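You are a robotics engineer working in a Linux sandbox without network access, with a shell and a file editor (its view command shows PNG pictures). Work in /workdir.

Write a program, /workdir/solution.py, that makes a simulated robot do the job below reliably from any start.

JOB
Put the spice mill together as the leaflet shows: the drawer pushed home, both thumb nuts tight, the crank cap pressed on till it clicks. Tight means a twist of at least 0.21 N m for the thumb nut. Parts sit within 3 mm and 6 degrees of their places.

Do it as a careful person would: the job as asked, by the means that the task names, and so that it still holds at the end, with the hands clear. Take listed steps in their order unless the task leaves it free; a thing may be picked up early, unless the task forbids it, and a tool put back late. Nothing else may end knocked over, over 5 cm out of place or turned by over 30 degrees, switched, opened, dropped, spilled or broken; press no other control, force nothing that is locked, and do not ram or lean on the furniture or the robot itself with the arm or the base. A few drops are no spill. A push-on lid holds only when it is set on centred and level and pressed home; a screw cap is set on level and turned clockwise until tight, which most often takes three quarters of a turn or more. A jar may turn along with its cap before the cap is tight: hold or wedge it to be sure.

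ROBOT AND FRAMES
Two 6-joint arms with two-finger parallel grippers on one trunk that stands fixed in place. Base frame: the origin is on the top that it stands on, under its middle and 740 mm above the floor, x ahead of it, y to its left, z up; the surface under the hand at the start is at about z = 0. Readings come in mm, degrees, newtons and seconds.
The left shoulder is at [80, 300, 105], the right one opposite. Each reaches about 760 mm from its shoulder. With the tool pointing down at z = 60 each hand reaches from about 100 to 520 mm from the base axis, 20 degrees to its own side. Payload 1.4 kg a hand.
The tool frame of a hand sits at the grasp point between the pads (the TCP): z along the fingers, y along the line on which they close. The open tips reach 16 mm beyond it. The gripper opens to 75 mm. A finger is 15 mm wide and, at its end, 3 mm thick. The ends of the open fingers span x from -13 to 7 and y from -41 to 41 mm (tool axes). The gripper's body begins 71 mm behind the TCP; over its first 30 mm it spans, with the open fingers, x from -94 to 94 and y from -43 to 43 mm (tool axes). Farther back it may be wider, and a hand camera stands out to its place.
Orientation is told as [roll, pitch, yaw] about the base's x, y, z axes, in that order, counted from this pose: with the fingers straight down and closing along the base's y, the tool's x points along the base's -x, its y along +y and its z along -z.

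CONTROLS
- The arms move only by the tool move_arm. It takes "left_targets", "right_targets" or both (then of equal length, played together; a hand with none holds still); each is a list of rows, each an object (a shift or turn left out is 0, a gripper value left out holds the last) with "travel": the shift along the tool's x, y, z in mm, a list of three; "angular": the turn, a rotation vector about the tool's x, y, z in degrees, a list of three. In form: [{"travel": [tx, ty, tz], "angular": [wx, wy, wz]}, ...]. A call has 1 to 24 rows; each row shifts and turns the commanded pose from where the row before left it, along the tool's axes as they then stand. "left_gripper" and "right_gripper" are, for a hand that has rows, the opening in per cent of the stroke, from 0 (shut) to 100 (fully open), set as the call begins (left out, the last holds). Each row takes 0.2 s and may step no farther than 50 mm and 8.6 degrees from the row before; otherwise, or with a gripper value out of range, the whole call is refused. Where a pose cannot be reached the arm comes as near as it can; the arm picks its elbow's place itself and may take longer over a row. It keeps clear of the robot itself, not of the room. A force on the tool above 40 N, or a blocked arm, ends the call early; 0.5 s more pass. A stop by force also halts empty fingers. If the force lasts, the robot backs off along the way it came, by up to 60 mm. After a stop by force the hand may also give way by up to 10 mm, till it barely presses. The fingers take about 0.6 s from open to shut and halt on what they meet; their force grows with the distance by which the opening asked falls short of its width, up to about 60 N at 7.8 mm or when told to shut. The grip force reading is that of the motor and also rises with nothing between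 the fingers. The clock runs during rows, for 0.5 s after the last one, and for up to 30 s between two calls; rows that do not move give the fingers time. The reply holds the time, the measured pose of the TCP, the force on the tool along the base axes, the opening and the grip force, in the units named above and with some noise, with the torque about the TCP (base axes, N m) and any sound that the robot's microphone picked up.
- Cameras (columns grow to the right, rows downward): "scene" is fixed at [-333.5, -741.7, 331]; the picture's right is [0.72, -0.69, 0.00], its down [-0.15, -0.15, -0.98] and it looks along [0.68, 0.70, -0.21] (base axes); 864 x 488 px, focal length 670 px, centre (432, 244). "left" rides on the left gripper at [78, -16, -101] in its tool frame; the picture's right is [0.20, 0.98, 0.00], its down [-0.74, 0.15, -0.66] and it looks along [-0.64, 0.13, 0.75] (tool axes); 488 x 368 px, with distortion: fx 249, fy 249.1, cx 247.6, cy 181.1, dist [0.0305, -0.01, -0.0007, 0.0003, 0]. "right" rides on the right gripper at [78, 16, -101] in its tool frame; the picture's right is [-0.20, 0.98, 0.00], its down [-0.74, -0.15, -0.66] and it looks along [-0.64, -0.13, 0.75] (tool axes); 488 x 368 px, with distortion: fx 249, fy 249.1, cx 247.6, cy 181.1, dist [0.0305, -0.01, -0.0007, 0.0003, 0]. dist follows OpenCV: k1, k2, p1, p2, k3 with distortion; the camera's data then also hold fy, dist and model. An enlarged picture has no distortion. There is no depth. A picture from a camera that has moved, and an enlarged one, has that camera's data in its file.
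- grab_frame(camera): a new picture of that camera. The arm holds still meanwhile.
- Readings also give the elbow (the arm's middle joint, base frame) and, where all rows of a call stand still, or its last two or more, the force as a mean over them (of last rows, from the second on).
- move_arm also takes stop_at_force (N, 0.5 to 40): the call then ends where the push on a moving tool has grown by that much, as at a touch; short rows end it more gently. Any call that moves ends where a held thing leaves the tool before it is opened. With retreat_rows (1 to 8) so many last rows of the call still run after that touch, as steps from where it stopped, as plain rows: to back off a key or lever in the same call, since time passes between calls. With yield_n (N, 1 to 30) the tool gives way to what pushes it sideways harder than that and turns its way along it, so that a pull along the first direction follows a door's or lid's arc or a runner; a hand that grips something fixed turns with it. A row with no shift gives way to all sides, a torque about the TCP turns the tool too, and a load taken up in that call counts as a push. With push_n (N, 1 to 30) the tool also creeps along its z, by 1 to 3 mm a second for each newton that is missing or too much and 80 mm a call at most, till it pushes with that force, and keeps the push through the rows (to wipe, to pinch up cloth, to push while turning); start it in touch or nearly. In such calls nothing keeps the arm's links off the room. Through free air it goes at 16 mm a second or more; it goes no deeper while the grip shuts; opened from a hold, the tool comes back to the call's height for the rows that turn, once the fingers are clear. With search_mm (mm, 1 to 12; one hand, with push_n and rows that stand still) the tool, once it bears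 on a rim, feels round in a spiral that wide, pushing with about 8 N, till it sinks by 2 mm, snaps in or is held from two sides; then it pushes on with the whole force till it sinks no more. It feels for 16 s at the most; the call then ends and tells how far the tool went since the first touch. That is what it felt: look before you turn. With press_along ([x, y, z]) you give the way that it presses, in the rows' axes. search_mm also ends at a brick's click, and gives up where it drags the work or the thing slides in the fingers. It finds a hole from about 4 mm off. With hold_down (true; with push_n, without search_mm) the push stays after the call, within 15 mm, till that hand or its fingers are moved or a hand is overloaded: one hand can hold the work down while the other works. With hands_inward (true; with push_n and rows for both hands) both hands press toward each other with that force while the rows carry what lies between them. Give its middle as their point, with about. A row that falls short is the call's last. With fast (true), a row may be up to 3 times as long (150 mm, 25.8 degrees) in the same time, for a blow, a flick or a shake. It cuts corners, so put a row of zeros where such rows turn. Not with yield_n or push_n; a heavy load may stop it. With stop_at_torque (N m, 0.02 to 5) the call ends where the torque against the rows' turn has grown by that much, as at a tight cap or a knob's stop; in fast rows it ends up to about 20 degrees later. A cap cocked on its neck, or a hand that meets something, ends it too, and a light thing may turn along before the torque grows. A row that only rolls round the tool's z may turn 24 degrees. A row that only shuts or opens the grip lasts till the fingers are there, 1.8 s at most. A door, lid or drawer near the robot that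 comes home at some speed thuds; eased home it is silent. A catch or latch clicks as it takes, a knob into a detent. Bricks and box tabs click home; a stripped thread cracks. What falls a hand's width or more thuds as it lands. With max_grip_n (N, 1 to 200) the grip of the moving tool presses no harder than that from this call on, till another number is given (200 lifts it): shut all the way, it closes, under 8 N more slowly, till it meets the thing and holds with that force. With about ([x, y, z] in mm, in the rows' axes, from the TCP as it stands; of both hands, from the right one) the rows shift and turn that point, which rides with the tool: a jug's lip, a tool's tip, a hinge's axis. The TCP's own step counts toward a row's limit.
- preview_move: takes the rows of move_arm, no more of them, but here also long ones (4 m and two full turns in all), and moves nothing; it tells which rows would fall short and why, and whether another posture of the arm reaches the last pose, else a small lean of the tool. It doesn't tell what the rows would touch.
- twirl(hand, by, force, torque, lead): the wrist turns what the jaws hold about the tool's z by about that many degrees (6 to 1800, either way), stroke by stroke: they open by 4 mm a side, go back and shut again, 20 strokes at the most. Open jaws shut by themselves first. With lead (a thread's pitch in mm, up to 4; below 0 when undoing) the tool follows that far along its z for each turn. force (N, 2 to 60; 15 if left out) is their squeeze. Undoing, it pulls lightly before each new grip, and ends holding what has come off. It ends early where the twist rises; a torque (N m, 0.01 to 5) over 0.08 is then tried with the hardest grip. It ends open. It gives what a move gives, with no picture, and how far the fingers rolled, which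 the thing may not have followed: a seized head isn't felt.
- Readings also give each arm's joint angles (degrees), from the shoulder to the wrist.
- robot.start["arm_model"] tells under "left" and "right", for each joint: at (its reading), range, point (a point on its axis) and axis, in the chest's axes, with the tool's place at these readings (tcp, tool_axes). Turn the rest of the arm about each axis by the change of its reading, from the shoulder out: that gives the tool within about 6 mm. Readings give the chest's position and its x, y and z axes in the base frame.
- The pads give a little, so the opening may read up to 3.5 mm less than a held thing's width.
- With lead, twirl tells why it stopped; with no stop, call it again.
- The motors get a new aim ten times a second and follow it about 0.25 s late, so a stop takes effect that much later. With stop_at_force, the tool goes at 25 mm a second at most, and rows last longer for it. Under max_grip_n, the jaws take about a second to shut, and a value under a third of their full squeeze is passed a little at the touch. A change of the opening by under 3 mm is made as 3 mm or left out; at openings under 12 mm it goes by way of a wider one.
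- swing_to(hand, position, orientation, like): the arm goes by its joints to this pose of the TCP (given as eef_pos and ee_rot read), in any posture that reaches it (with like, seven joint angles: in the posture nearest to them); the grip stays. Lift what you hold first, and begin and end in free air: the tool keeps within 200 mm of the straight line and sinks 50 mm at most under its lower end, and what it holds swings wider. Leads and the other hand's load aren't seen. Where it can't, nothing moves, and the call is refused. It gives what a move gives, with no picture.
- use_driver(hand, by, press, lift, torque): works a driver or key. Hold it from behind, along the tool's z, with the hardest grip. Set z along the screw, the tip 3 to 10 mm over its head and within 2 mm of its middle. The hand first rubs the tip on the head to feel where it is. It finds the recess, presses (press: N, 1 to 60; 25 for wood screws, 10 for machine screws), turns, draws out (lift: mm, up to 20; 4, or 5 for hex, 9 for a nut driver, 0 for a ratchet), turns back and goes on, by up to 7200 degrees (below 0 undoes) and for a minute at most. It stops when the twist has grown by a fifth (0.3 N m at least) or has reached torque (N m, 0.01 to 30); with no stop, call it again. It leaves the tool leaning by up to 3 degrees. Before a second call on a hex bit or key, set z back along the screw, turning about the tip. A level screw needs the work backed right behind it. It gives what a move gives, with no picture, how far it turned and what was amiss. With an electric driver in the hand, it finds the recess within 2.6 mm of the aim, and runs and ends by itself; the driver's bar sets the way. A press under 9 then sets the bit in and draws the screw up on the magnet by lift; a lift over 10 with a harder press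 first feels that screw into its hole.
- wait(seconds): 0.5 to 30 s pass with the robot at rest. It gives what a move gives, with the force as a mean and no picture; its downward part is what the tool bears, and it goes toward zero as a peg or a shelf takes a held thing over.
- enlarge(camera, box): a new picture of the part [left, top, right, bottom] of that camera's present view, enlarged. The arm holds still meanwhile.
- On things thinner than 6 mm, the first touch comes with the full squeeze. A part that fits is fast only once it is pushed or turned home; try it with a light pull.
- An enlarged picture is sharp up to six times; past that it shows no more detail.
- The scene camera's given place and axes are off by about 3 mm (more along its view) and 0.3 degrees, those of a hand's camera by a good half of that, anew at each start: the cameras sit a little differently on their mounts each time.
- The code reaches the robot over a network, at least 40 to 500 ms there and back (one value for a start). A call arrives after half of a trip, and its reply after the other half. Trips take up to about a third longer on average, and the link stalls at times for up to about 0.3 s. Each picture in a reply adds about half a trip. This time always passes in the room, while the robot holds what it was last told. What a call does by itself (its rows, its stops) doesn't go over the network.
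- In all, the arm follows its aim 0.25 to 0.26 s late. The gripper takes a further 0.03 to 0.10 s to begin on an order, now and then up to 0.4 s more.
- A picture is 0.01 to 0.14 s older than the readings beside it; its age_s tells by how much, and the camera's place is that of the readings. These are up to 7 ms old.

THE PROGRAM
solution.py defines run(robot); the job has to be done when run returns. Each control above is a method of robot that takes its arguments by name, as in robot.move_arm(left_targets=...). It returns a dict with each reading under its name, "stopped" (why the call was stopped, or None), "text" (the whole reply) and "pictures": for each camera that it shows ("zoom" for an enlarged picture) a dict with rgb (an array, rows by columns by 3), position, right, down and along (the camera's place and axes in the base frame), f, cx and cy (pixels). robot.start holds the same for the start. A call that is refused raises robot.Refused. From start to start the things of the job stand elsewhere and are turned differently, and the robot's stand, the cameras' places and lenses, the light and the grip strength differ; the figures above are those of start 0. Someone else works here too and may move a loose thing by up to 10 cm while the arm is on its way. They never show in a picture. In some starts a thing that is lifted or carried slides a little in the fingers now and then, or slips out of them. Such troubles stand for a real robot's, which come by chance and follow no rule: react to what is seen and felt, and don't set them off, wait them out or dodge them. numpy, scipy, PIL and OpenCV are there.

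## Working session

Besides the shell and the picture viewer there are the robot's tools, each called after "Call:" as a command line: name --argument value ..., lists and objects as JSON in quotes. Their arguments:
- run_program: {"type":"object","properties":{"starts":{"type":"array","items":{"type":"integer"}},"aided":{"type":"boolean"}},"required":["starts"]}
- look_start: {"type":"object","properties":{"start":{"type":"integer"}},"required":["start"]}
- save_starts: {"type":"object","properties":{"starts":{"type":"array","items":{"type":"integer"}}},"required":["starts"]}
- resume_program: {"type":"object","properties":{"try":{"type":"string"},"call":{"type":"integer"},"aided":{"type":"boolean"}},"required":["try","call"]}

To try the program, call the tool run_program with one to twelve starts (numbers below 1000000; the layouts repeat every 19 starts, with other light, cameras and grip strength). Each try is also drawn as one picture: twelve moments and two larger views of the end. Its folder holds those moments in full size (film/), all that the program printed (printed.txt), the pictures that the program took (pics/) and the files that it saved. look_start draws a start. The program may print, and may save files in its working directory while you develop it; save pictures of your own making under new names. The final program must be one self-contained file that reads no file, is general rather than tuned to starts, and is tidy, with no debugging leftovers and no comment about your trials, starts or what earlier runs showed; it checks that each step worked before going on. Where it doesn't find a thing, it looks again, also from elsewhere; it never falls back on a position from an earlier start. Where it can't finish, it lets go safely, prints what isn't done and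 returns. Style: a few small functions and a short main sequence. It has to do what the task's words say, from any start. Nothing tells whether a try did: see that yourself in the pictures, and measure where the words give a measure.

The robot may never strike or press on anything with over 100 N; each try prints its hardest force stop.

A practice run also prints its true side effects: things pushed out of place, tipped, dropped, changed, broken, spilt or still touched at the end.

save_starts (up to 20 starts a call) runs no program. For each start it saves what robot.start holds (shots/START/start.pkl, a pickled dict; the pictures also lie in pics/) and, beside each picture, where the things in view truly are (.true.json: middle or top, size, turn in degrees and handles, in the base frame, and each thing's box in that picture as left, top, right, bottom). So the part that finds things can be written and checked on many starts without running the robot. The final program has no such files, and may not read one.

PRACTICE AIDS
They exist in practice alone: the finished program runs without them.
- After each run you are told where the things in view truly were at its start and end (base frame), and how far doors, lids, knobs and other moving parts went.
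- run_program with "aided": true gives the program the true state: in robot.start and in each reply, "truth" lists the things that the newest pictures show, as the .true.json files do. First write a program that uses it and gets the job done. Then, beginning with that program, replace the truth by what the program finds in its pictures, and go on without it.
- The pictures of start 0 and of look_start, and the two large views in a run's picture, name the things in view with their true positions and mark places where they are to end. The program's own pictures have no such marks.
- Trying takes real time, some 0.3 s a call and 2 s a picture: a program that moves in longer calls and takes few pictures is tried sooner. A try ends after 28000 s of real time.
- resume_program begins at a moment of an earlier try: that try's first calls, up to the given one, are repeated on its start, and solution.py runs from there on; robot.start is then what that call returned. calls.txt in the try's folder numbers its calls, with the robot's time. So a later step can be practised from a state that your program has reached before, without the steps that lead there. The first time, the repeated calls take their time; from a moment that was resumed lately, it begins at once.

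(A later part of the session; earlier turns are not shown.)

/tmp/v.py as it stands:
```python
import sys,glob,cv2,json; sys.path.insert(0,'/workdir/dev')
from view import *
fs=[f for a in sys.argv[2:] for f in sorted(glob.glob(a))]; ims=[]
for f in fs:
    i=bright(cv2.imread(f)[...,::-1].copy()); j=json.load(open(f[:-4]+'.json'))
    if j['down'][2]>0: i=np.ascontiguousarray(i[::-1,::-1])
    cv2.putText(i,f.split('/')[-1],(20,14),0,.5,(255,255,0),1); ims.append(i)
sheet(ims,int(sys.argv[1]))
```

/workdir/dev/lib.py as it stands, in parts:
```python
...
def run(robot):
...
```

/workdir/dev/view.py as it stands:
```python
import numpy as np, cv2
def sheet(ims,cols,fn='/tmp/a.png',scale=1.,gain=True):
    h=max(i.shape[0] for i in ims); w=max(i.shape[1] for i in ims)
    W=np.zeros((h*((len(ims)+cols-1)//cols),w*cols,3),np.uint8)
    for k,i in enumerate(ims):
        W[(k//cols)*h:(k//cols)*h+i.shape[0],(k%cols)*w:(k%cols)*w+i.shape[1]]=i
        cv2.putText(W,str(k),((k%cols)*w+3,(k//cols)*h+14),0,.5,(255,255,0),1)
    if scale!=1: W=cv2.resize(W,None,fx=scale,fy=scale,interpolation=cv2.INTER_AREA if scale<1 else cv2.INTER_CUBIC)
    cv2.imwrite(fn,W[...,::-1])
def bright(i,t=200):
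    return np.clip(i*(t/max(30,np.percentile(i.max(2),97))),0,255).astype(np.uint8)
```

Call:
run_program --starts '[99,110]'

```text
start 99: the program ran to its end; ended at 1828 s after 928 calls; force stops 0; side effects: none; picture: runs/069_start99/film.png
truly, at the start (base frame, mm): spice drawer middle [243.0, 359.0, 35.0], turned -159.0 degrees; brass bush middle [209.0, 224.0, 9.0], turned -64.0 degrees; burr shaft middle [499.0, 265.0, 78.0], turned -157.0 degrees; ring burr middle [480.0, 366.0, 31.0], turned -146.0 degrees; copper hopper middle [493.0, 197.0, 36.0], turned 156.0 degrees; black pillar middle [473.0, -310.0, 48.0], turned -90.0 degrees; black pillar middle [473.0, -370.0, 48.0], turned -90.0 degrees; bridge bar middle [273.0, -260.0, 24.0], turned -90.0 degrees; white spacer middle [326.0, -274.0, 19.0], turned 159.0 degrees; mill crank middle [408.0, -250.0, 41.0], turned -90.0 degrees; thumb nut middle [495.0, -419.0, 13.0], turned -170.0 degrees; thumb nut middle [427.0, -325.0, 19.0], turned -168.0 degrees; red crank cap middle [341.0, -172.0, 21.0], turned -168.0 degrees; cream burr board middle [372.0, 311.0, 14.0], turned -92.0 degrees; cream parts board middle [373.0, -290.0, 13.0], turned -90.0 degrees; green staff t-shirt middle [635.0, -364.0, 46.0], its own corners (two of the hem, then the upper outer ends) [[536.0, -321.0, 2.0], [568.0, -340.0, 2.0], [537.0, -403.0, 31.0], [539.0, -390.0, 4.0]], the middle of its top edge [693.0, -385.0, 78.0], 12% lying open
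truly, at the end (base frame, mm): spice drawer middle [360.0, 9.0, 35.0], turned -90.0 degrees; brass bush middle [386.0, 10.0, 73.0], turned -90.0 degrees; burr shaft middle [386.0, 10.0, 134.0], turned 180.0 degrees; ring burr middle [387.0, 10.0, 91.0], turned 90.0 degrees; copper hopper middle [387.0, 10.0, 128.0], turned 87.0 degrees; black pillar middle [387.0, 58.0, 116.0], turned -109.0 degrees; black pillar middle [387.0, -38.0, 116.0], turned -30.0 degrees; bridge bar middle [386.0, 11.0, 156.0], turned -90.0 degrees; white spacer middle [386.0, 10.0, 168.0], turned 168.0 degrees; red grind ring middle [386.0, 9.0, 179.0], turned -122.0 degrees; mill crank middle [385.0, -27.0, 202.0], turned -90.0 degrees; thumb nut middle [387.0, -38.0, 167.0], turned -55.0 degrees; thumb nut middle [387.0, 58.0, 167.0], turned -165.0 degrees; red crank cap middle [386.0, 9.0, 201.0], turned -91.0 degrees; cream burr board middle [372.0, 311.0, 14.0], turned -92.0 degrees; cream parts board middle [373.0, -290.0, 13.0], turned -90.0 degrees
555 s: trouble with the burr: the burr has gone astray
935 s: the bridge lies 0.8 mm to the left
1242 s: the nut resists with 0.43 N m
1445 s: the nut resists with 0.46 N m
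1472 s: the nut resists with 0.52 N m
1792 s: the cap has clicked under 9 N
The spice mill is put together.

start 110: the program ran to its end; ended at 2248 s after 1077 calls; force stops 0; side effects: none; picture: runs/069_start110/film.png
truly, at the start (base frame, mm): spice drawer middle [349.0, 449.0, 35.0], turned -117.0 degrees; brass bush middle [246.0, 278.0, 11.0], turned -178.0 degrees; burr shaft middle [507.0, 353.0, 78.0], turned -162.0 degrees; ring burr middle [510.0, 442.0, 31.0], turned 10.0 degrees; copper hopper middle [418.0, 272.0, 32.0], turned -20.0 degrees; black pillar middle [473.0, -210.0, 48.0], turned -90.0 degrees; black pillar middle [473.0, -270.0, 48.0], turned -90.0 degrees; bridge bar middle [273.0, -160.0, 24.0], turned -90.0 degrees; white spacer middle [330.0, -304.0, 19.0], turned 75.0 degrees; red grind ring middle [194.0, -119.0, 5.0], turned 145.0 degrees; mill crank middle [408.0, -150.0, 41.0], turned -90.0 degrees; thumb nut middle [318.0, -189.0, 19.0], turned 64.0 degrees; red crank cap middle [443.0, -213.0, 21.0], turned -91.0 degrees; cream parts board middle [373.0, -190.0, 13.0], turned -90.0 degrees; cream burr board middle [381.0, 409.0, 14.0], turned -92.0 degrees; mill body middle [371.0, 110.0, 87.0], turned -90.0 degrees
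truly, at the end (base frame, mm): spice drawer middle [360.0, 109.0, 35.0], turned -90.0 degrees; ring burr middle [387.0, 110.0, 91.0], turned -89.0 degrees; copper hopper middle [387.0, 110.0, 128.0], turned -79.0 degrees; black pillar middle [387.0, 158.0, 116.0], turned -120.0 degrees; black pillar middle [387.0, 62.0, 116.0], turned 3.0 degrees; bridge bar middle [387.0, 111.0, 156.0], turned -90.0 degrees; white spacer middle [387.0, 110.0, 167.0], turned 153.0 degrees; red grind ring middle [387.0, 109.0, 179.0], turned 173.0 degrees; mill crank middle [386.0, 73.0, 202.0], turned -92.0 degrees; thumb nut middle [387.0, 158.0, 167.0], turned 134.0 degrees; thumb nut middle [387.0, 62.0, 167.0], turned 105.0 degrees; red crank cap middle [387.0, 109.0, 201.0], turned 10.0 degrees; cream burr board middle [381.0, 409.0, 14.0], turned -92.0 degrees; cream parts board middle [373.0, -190.0, 13.0], turned -90.0 degrees; mill body middle [371.0, 110.0, 87.0], turned -90.0 degrees
384 s: trouble with the drawer: the left arm stopped: stopped in row 7 (left hand): the held thing left the tool; the commanded pose is now the measured one
503 s: trouble with the drawer: not to be found: drawer
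871 s: trouble with the hopper: the left arm stopped: stopped in row 6 (left hand): the held thing left the tool; the commanded pose is now the measured one
1136 s: trouble with the bridge: the right arm stopped: stopped in row 6 (right hand): the held thing left the tool; the commanded pose is now the measured one
1240 s: trouble with the bridge: the bridge is not where it was
1293 s: the bridge lies 1.0 mm to the left
1659 s: the nut resists with 0.61 N m
1860 s: the nut resists with 0.38 N m
1885 s: the nut resists with 0.52 N m
2219 s: the cap has clicked under 12 N
The spice mill is put together.
```

View /workdir/runs/069_start99/film.png

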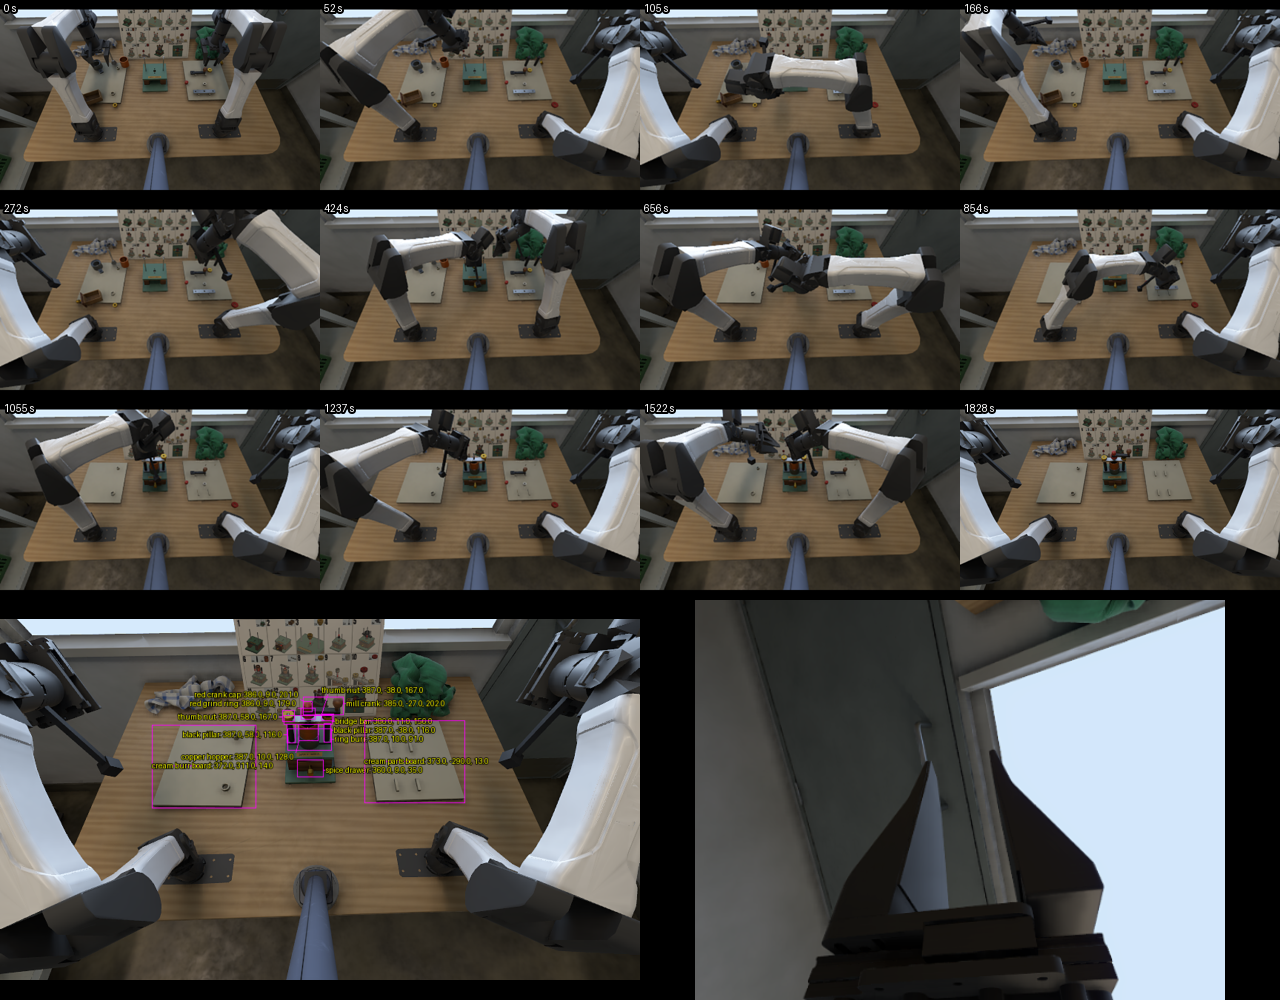

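View /workdir/runs/069_start110/film.png

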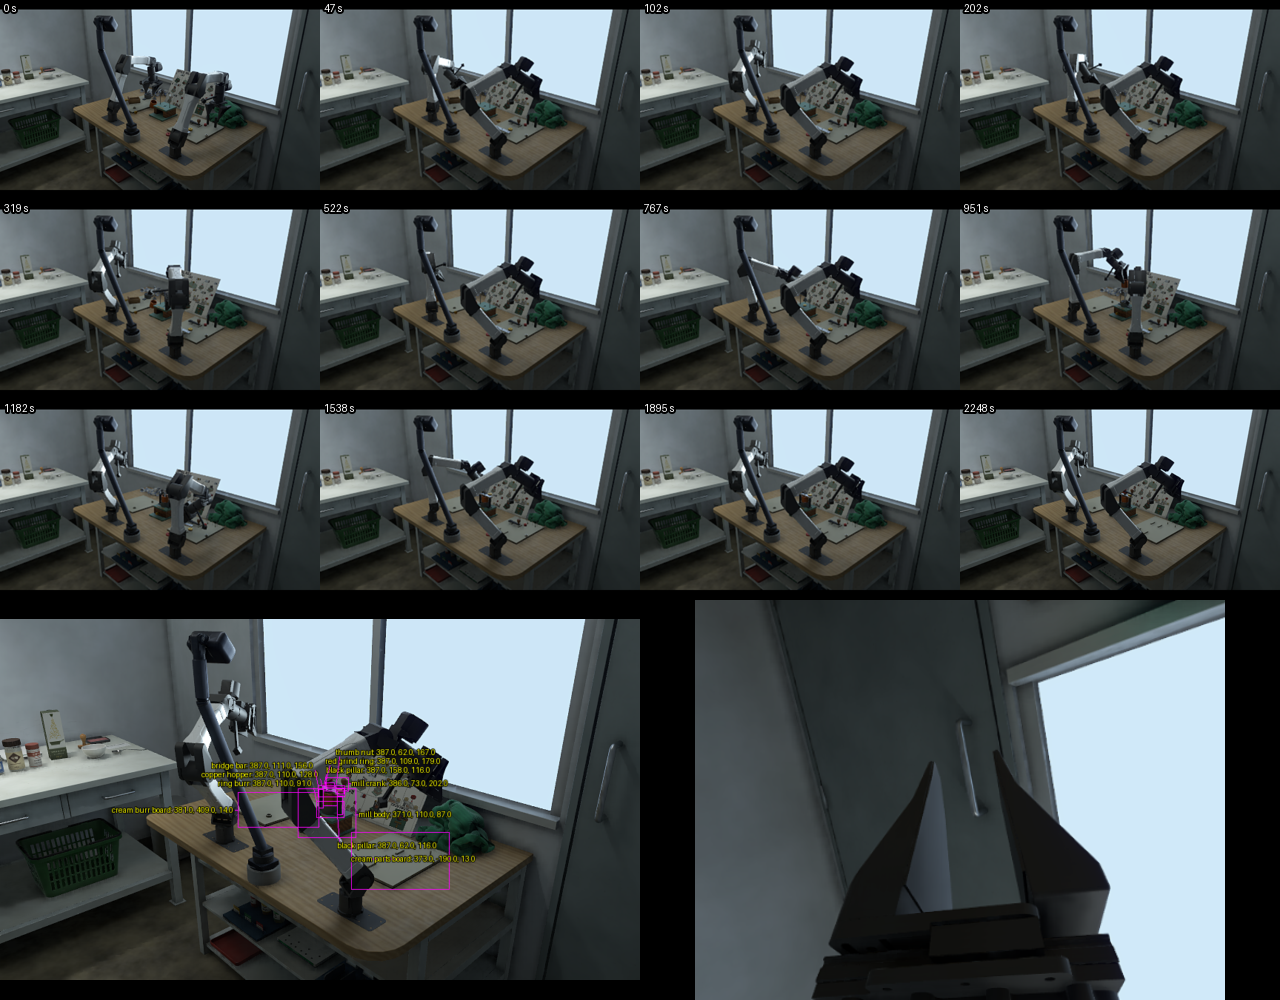

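```bash
cd /workdir && (OMP_NUM_THREADS=1 timeout 120 python3 dev/droop.py runs/069_start99; cp /tmp/a.png /tmp/a99.png; OMP_NUM_THREADS=1 timeout 120 python3 dev/droop.py runs/069_start110; cp /tmp/a.png /tmp/a110.png); cmp solution.py dev/final_4.py && echo same; grep -nE "open\(|pickle|truth|np\.load|imread|imwrite|\.save\(|TODO|debug" solution.py; grep -n "^import\|^from" solution.py
```

```text
runs/069_start99 ring [-0.5 -1.   0.8  3.8 -0.7  0.6] crank [-0.8 -1.   0.5  4.3  0.5 -0.1] cap [-0.7 -0.9  1.   1.   0.2  0.6]
runs/069_start110 ring [0.3 0.1 0.4 4.1 0.6 0.1] crank [ 0.4 -0.2 -0.   3.4 -0.  -1.8] cap [ 0.3 -0.   0.6  0.  -0.3 -0.1]
same
7:from collections import namedtuple
8:from contextlib import suppress
9:from copy import copy
10:from functools import cached_property
11:from itertools import islice, product
13:import cv2
14:import numpy as np
15:from numpy.lib.stride_tricks import sliding_window_view
16:from scipy.optimize import least_squares
17:from scipy.spatial import ConvexHull
18:from scipy.spatial.transform import Rotation
```

```bash
cd /workdir && python3 - <<'E'
import glob,re
p=sorted(glob.glob('runs/069_start110/pics/*.png'), key=lambda s:int(re.findall(r'/(\d+)_',s)[-1]))
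print(len(p)); print(p[-4:])
calls=[l.split() for l in open('runs/069_start110/calls.txt')]
t={int(c[0]):float(c[1]) for c in calls if c and c[0].isdigit()}
print([ (s.split('/')[-1]) for s in p[::12]])
print([(c[0],c[1]) for c in calls if c[-1] in('enlarge','grab_frame') and 560<float(c[1])<800])
E
```

```text
265
['runs/069_start110/pics/1122_zoom.png', 'runs/069_start110/pics/1124_zoom.png', 'runs/069_start110/pics/1139_zoom.png', 'runs/069_start110/pics/1142_zoom.png']
['000_scene.png', '050_zoom.png', '088_zoom.png', '115_zoom.png', '137_zoom.png', '159_zoom.png', '190_zoom.png', '239_left.png', '277_left.png', '326_zoom.png', '376_zoom.png', '424_zoom.png', '477_zoom.png', '524_zoom.png', '581_zoom.png', '635_zoom.png', '691_zoom.png', '746_zoom.png', '803_zoom.png', '976_zoom.png', '1029_zoom.png', '1078_zoom.png', '1142_zoom.png']
[('244', '560.9'), ('249', '581.1'), ('251', '583.6'), ('257', '590.7'), ('270', '632.0'), ('272', '634.7'), ('276', '639.6'), ('280', '651.5'), ('284', '660.0'), ('285', '660.2'), ('287', '662.3'), ('298', '680.8'), ('299', '681.1'), ('306', '697.8'), ('308', '699.9'), ('313', '705.5'), ('317', '715.1'), ('321', '723.2'), ('322', '723.4'), ('328', '731.3'), ('329', '731.5'), ('336', '753.2'), ('338', '755.6'), ('343', '761.3'), ('346', '767.7'), ('350', '775.2'), ('351', '775.4'), ('359', '785.4'), ('360', '785.7')]
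```

View /tmp/a110.png

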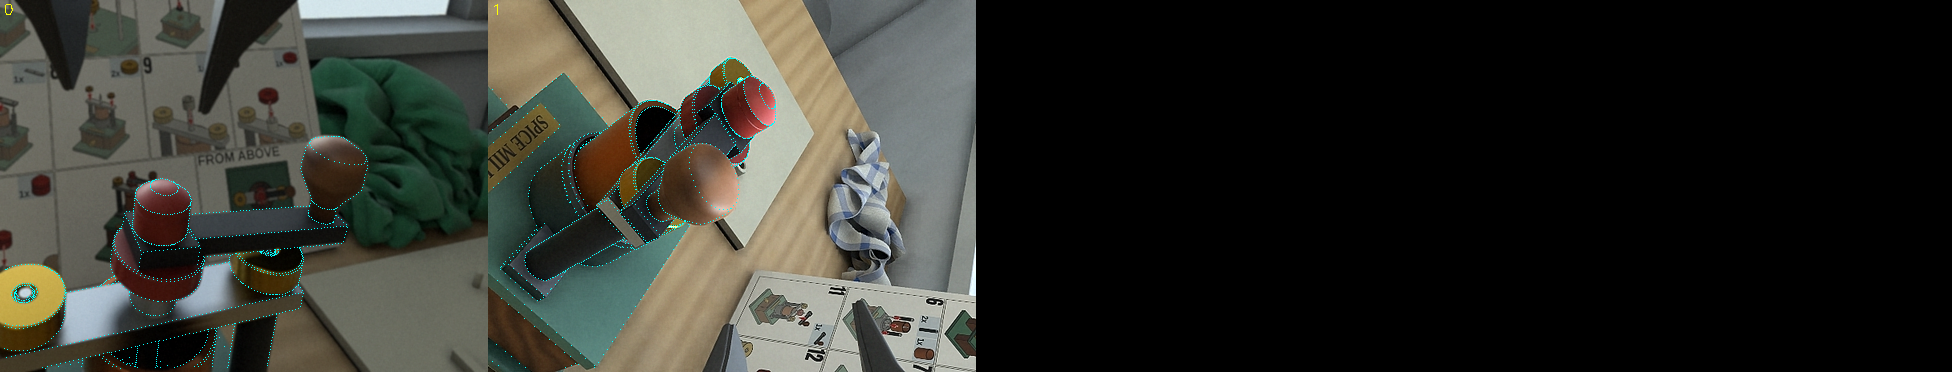

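```bash
cd /workdir && python3 - <<'E'
import glob,re,subprocess
p=sorted(glob.glob('runs/069_start110/pics/*.png'), key=lambda s:int(re.findall(r'/(\d+)_',s)[-1]))
q=[s for s in p if 330<=int(re.findall(r'/(\d+)_',s)[-1])<=415]
print([s.split('/')[-1] for s in q])
subprocess.run(['python3','/tmp/v.py','5',*q[:20]])
E
```

```text
['330_zoom.png', '331_zoom.png', '333_zoom.png', '344_zoom.png', '345_zoom.png', '353_zoom.png', '355_zoom.png', '360_zoom.png', '364_zoom.png', '368_zoom.png', '369_zoom.png', '376_zoom.png', '377_zoom.png', '384_zoom.png', '386_zoom.png', '391_zoom.png', '395_zoom.png', '399_zoom.png', '400_zoom.png', '408_zoom.png', '409_zoom.png']
```

View /tmp/a.png

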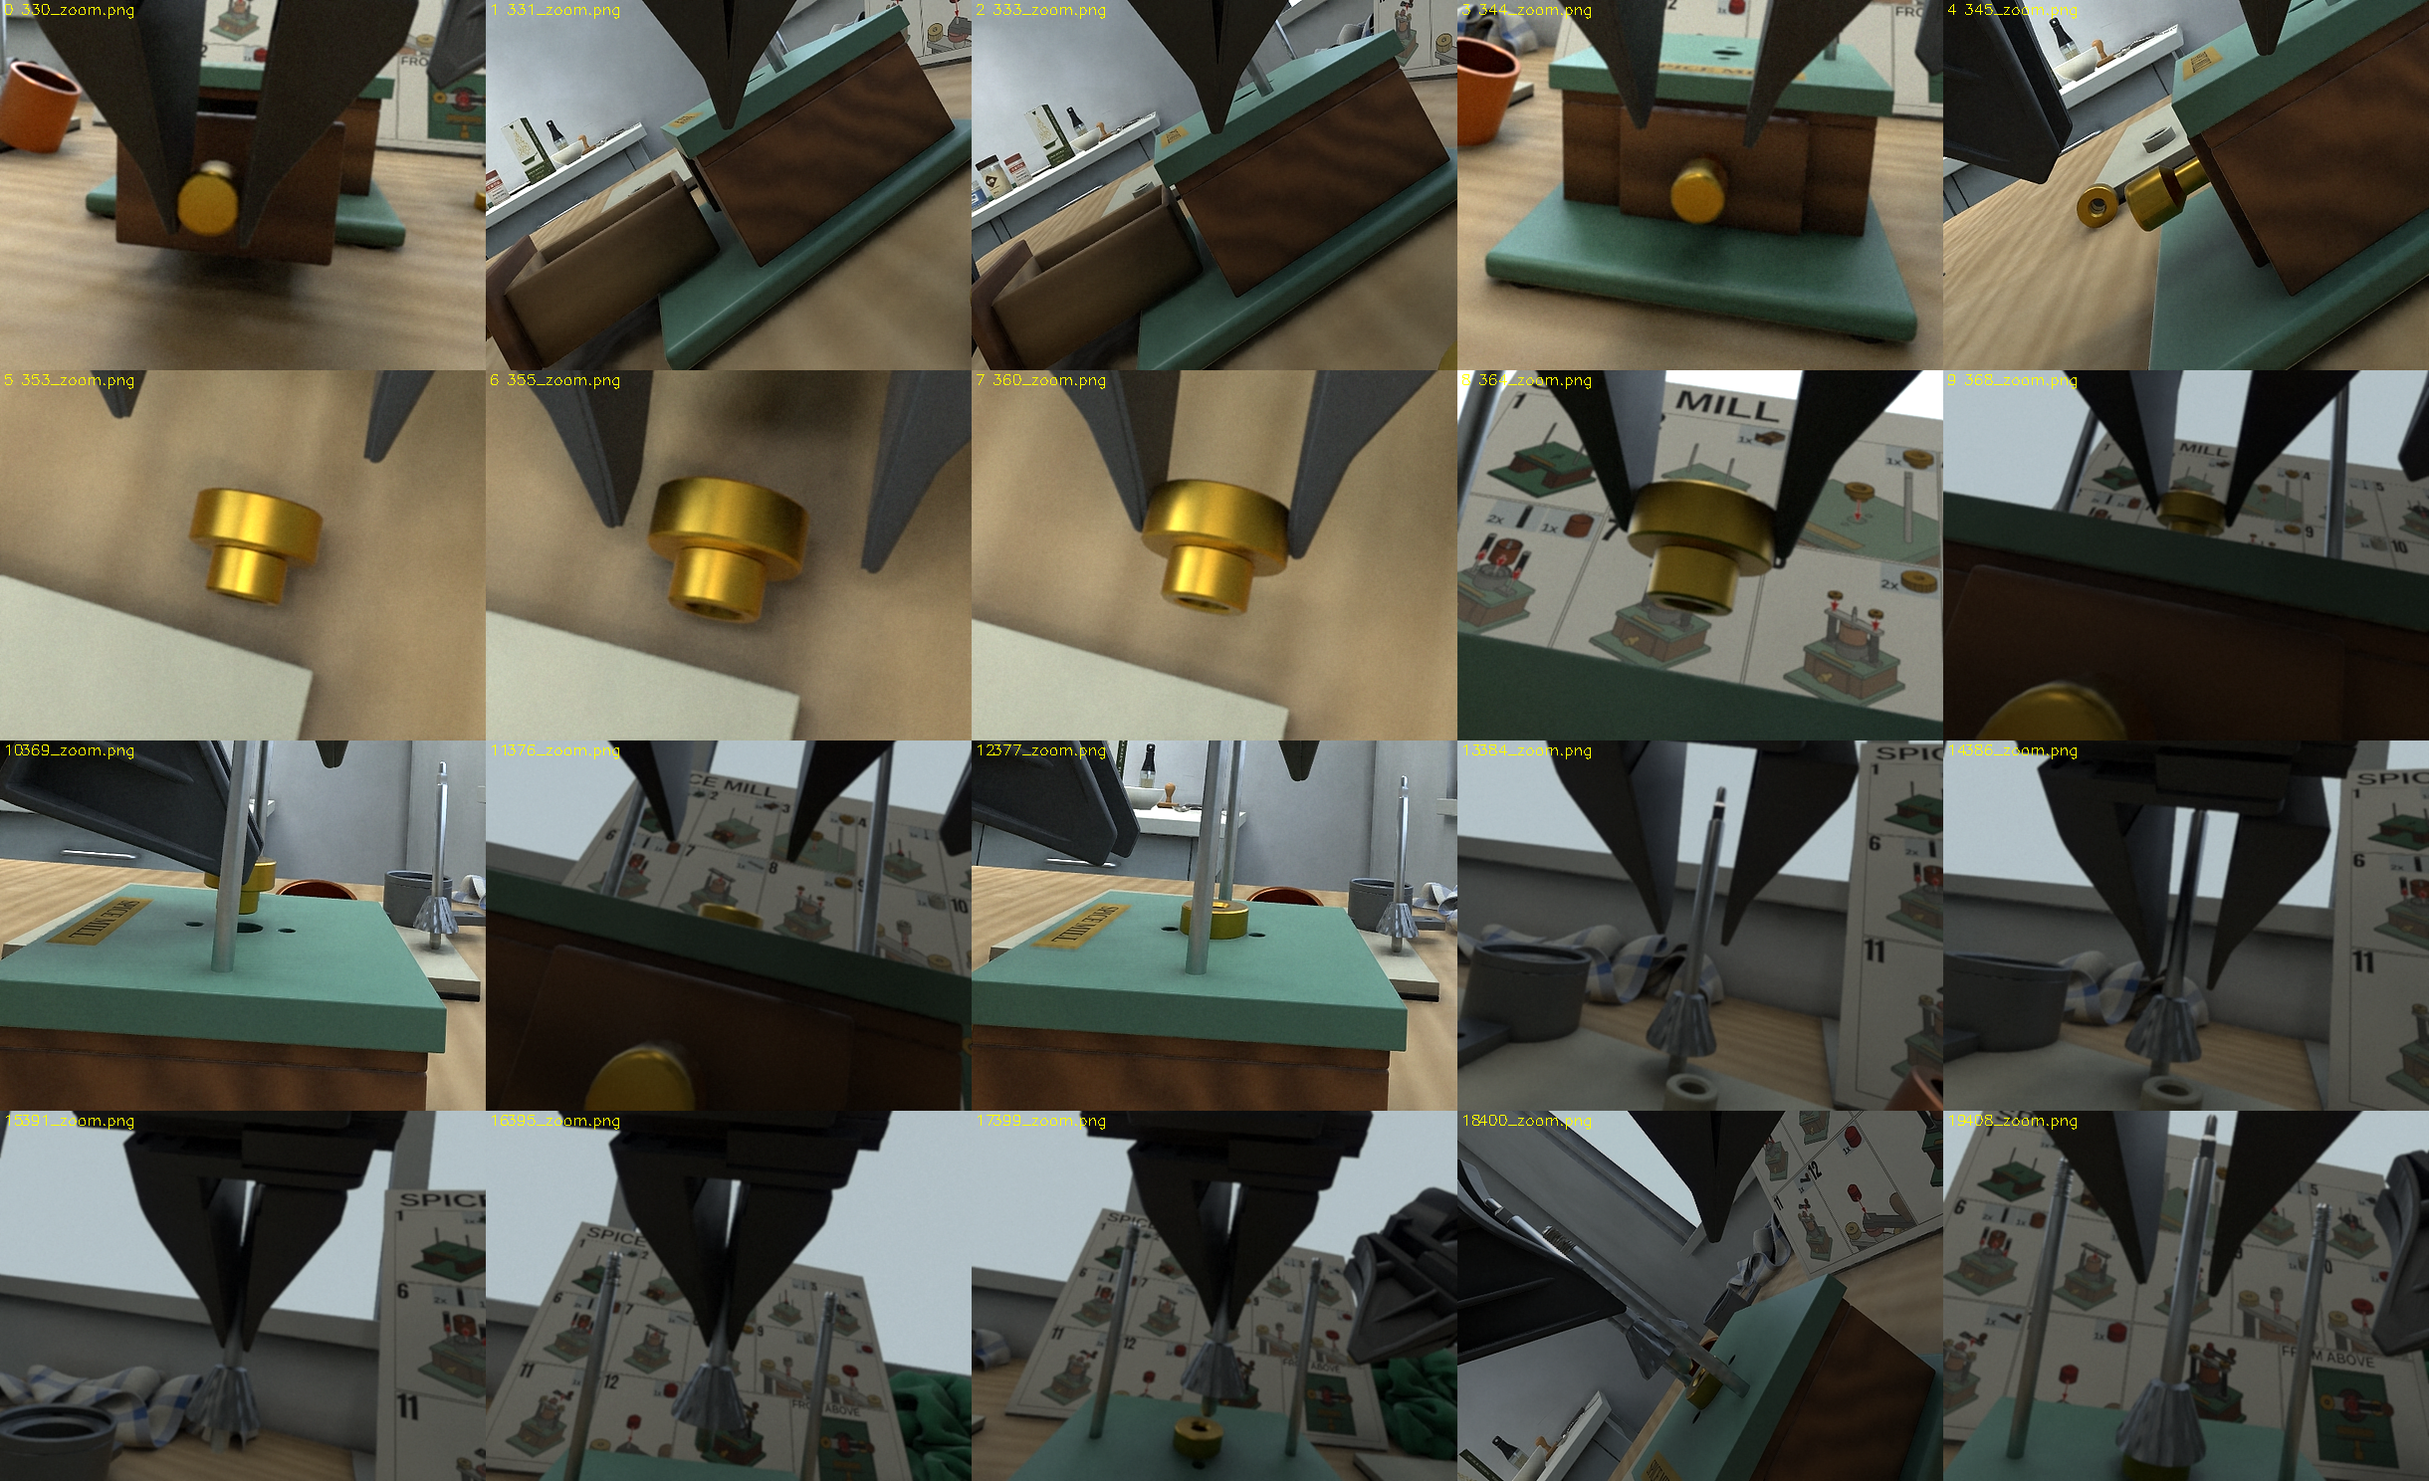

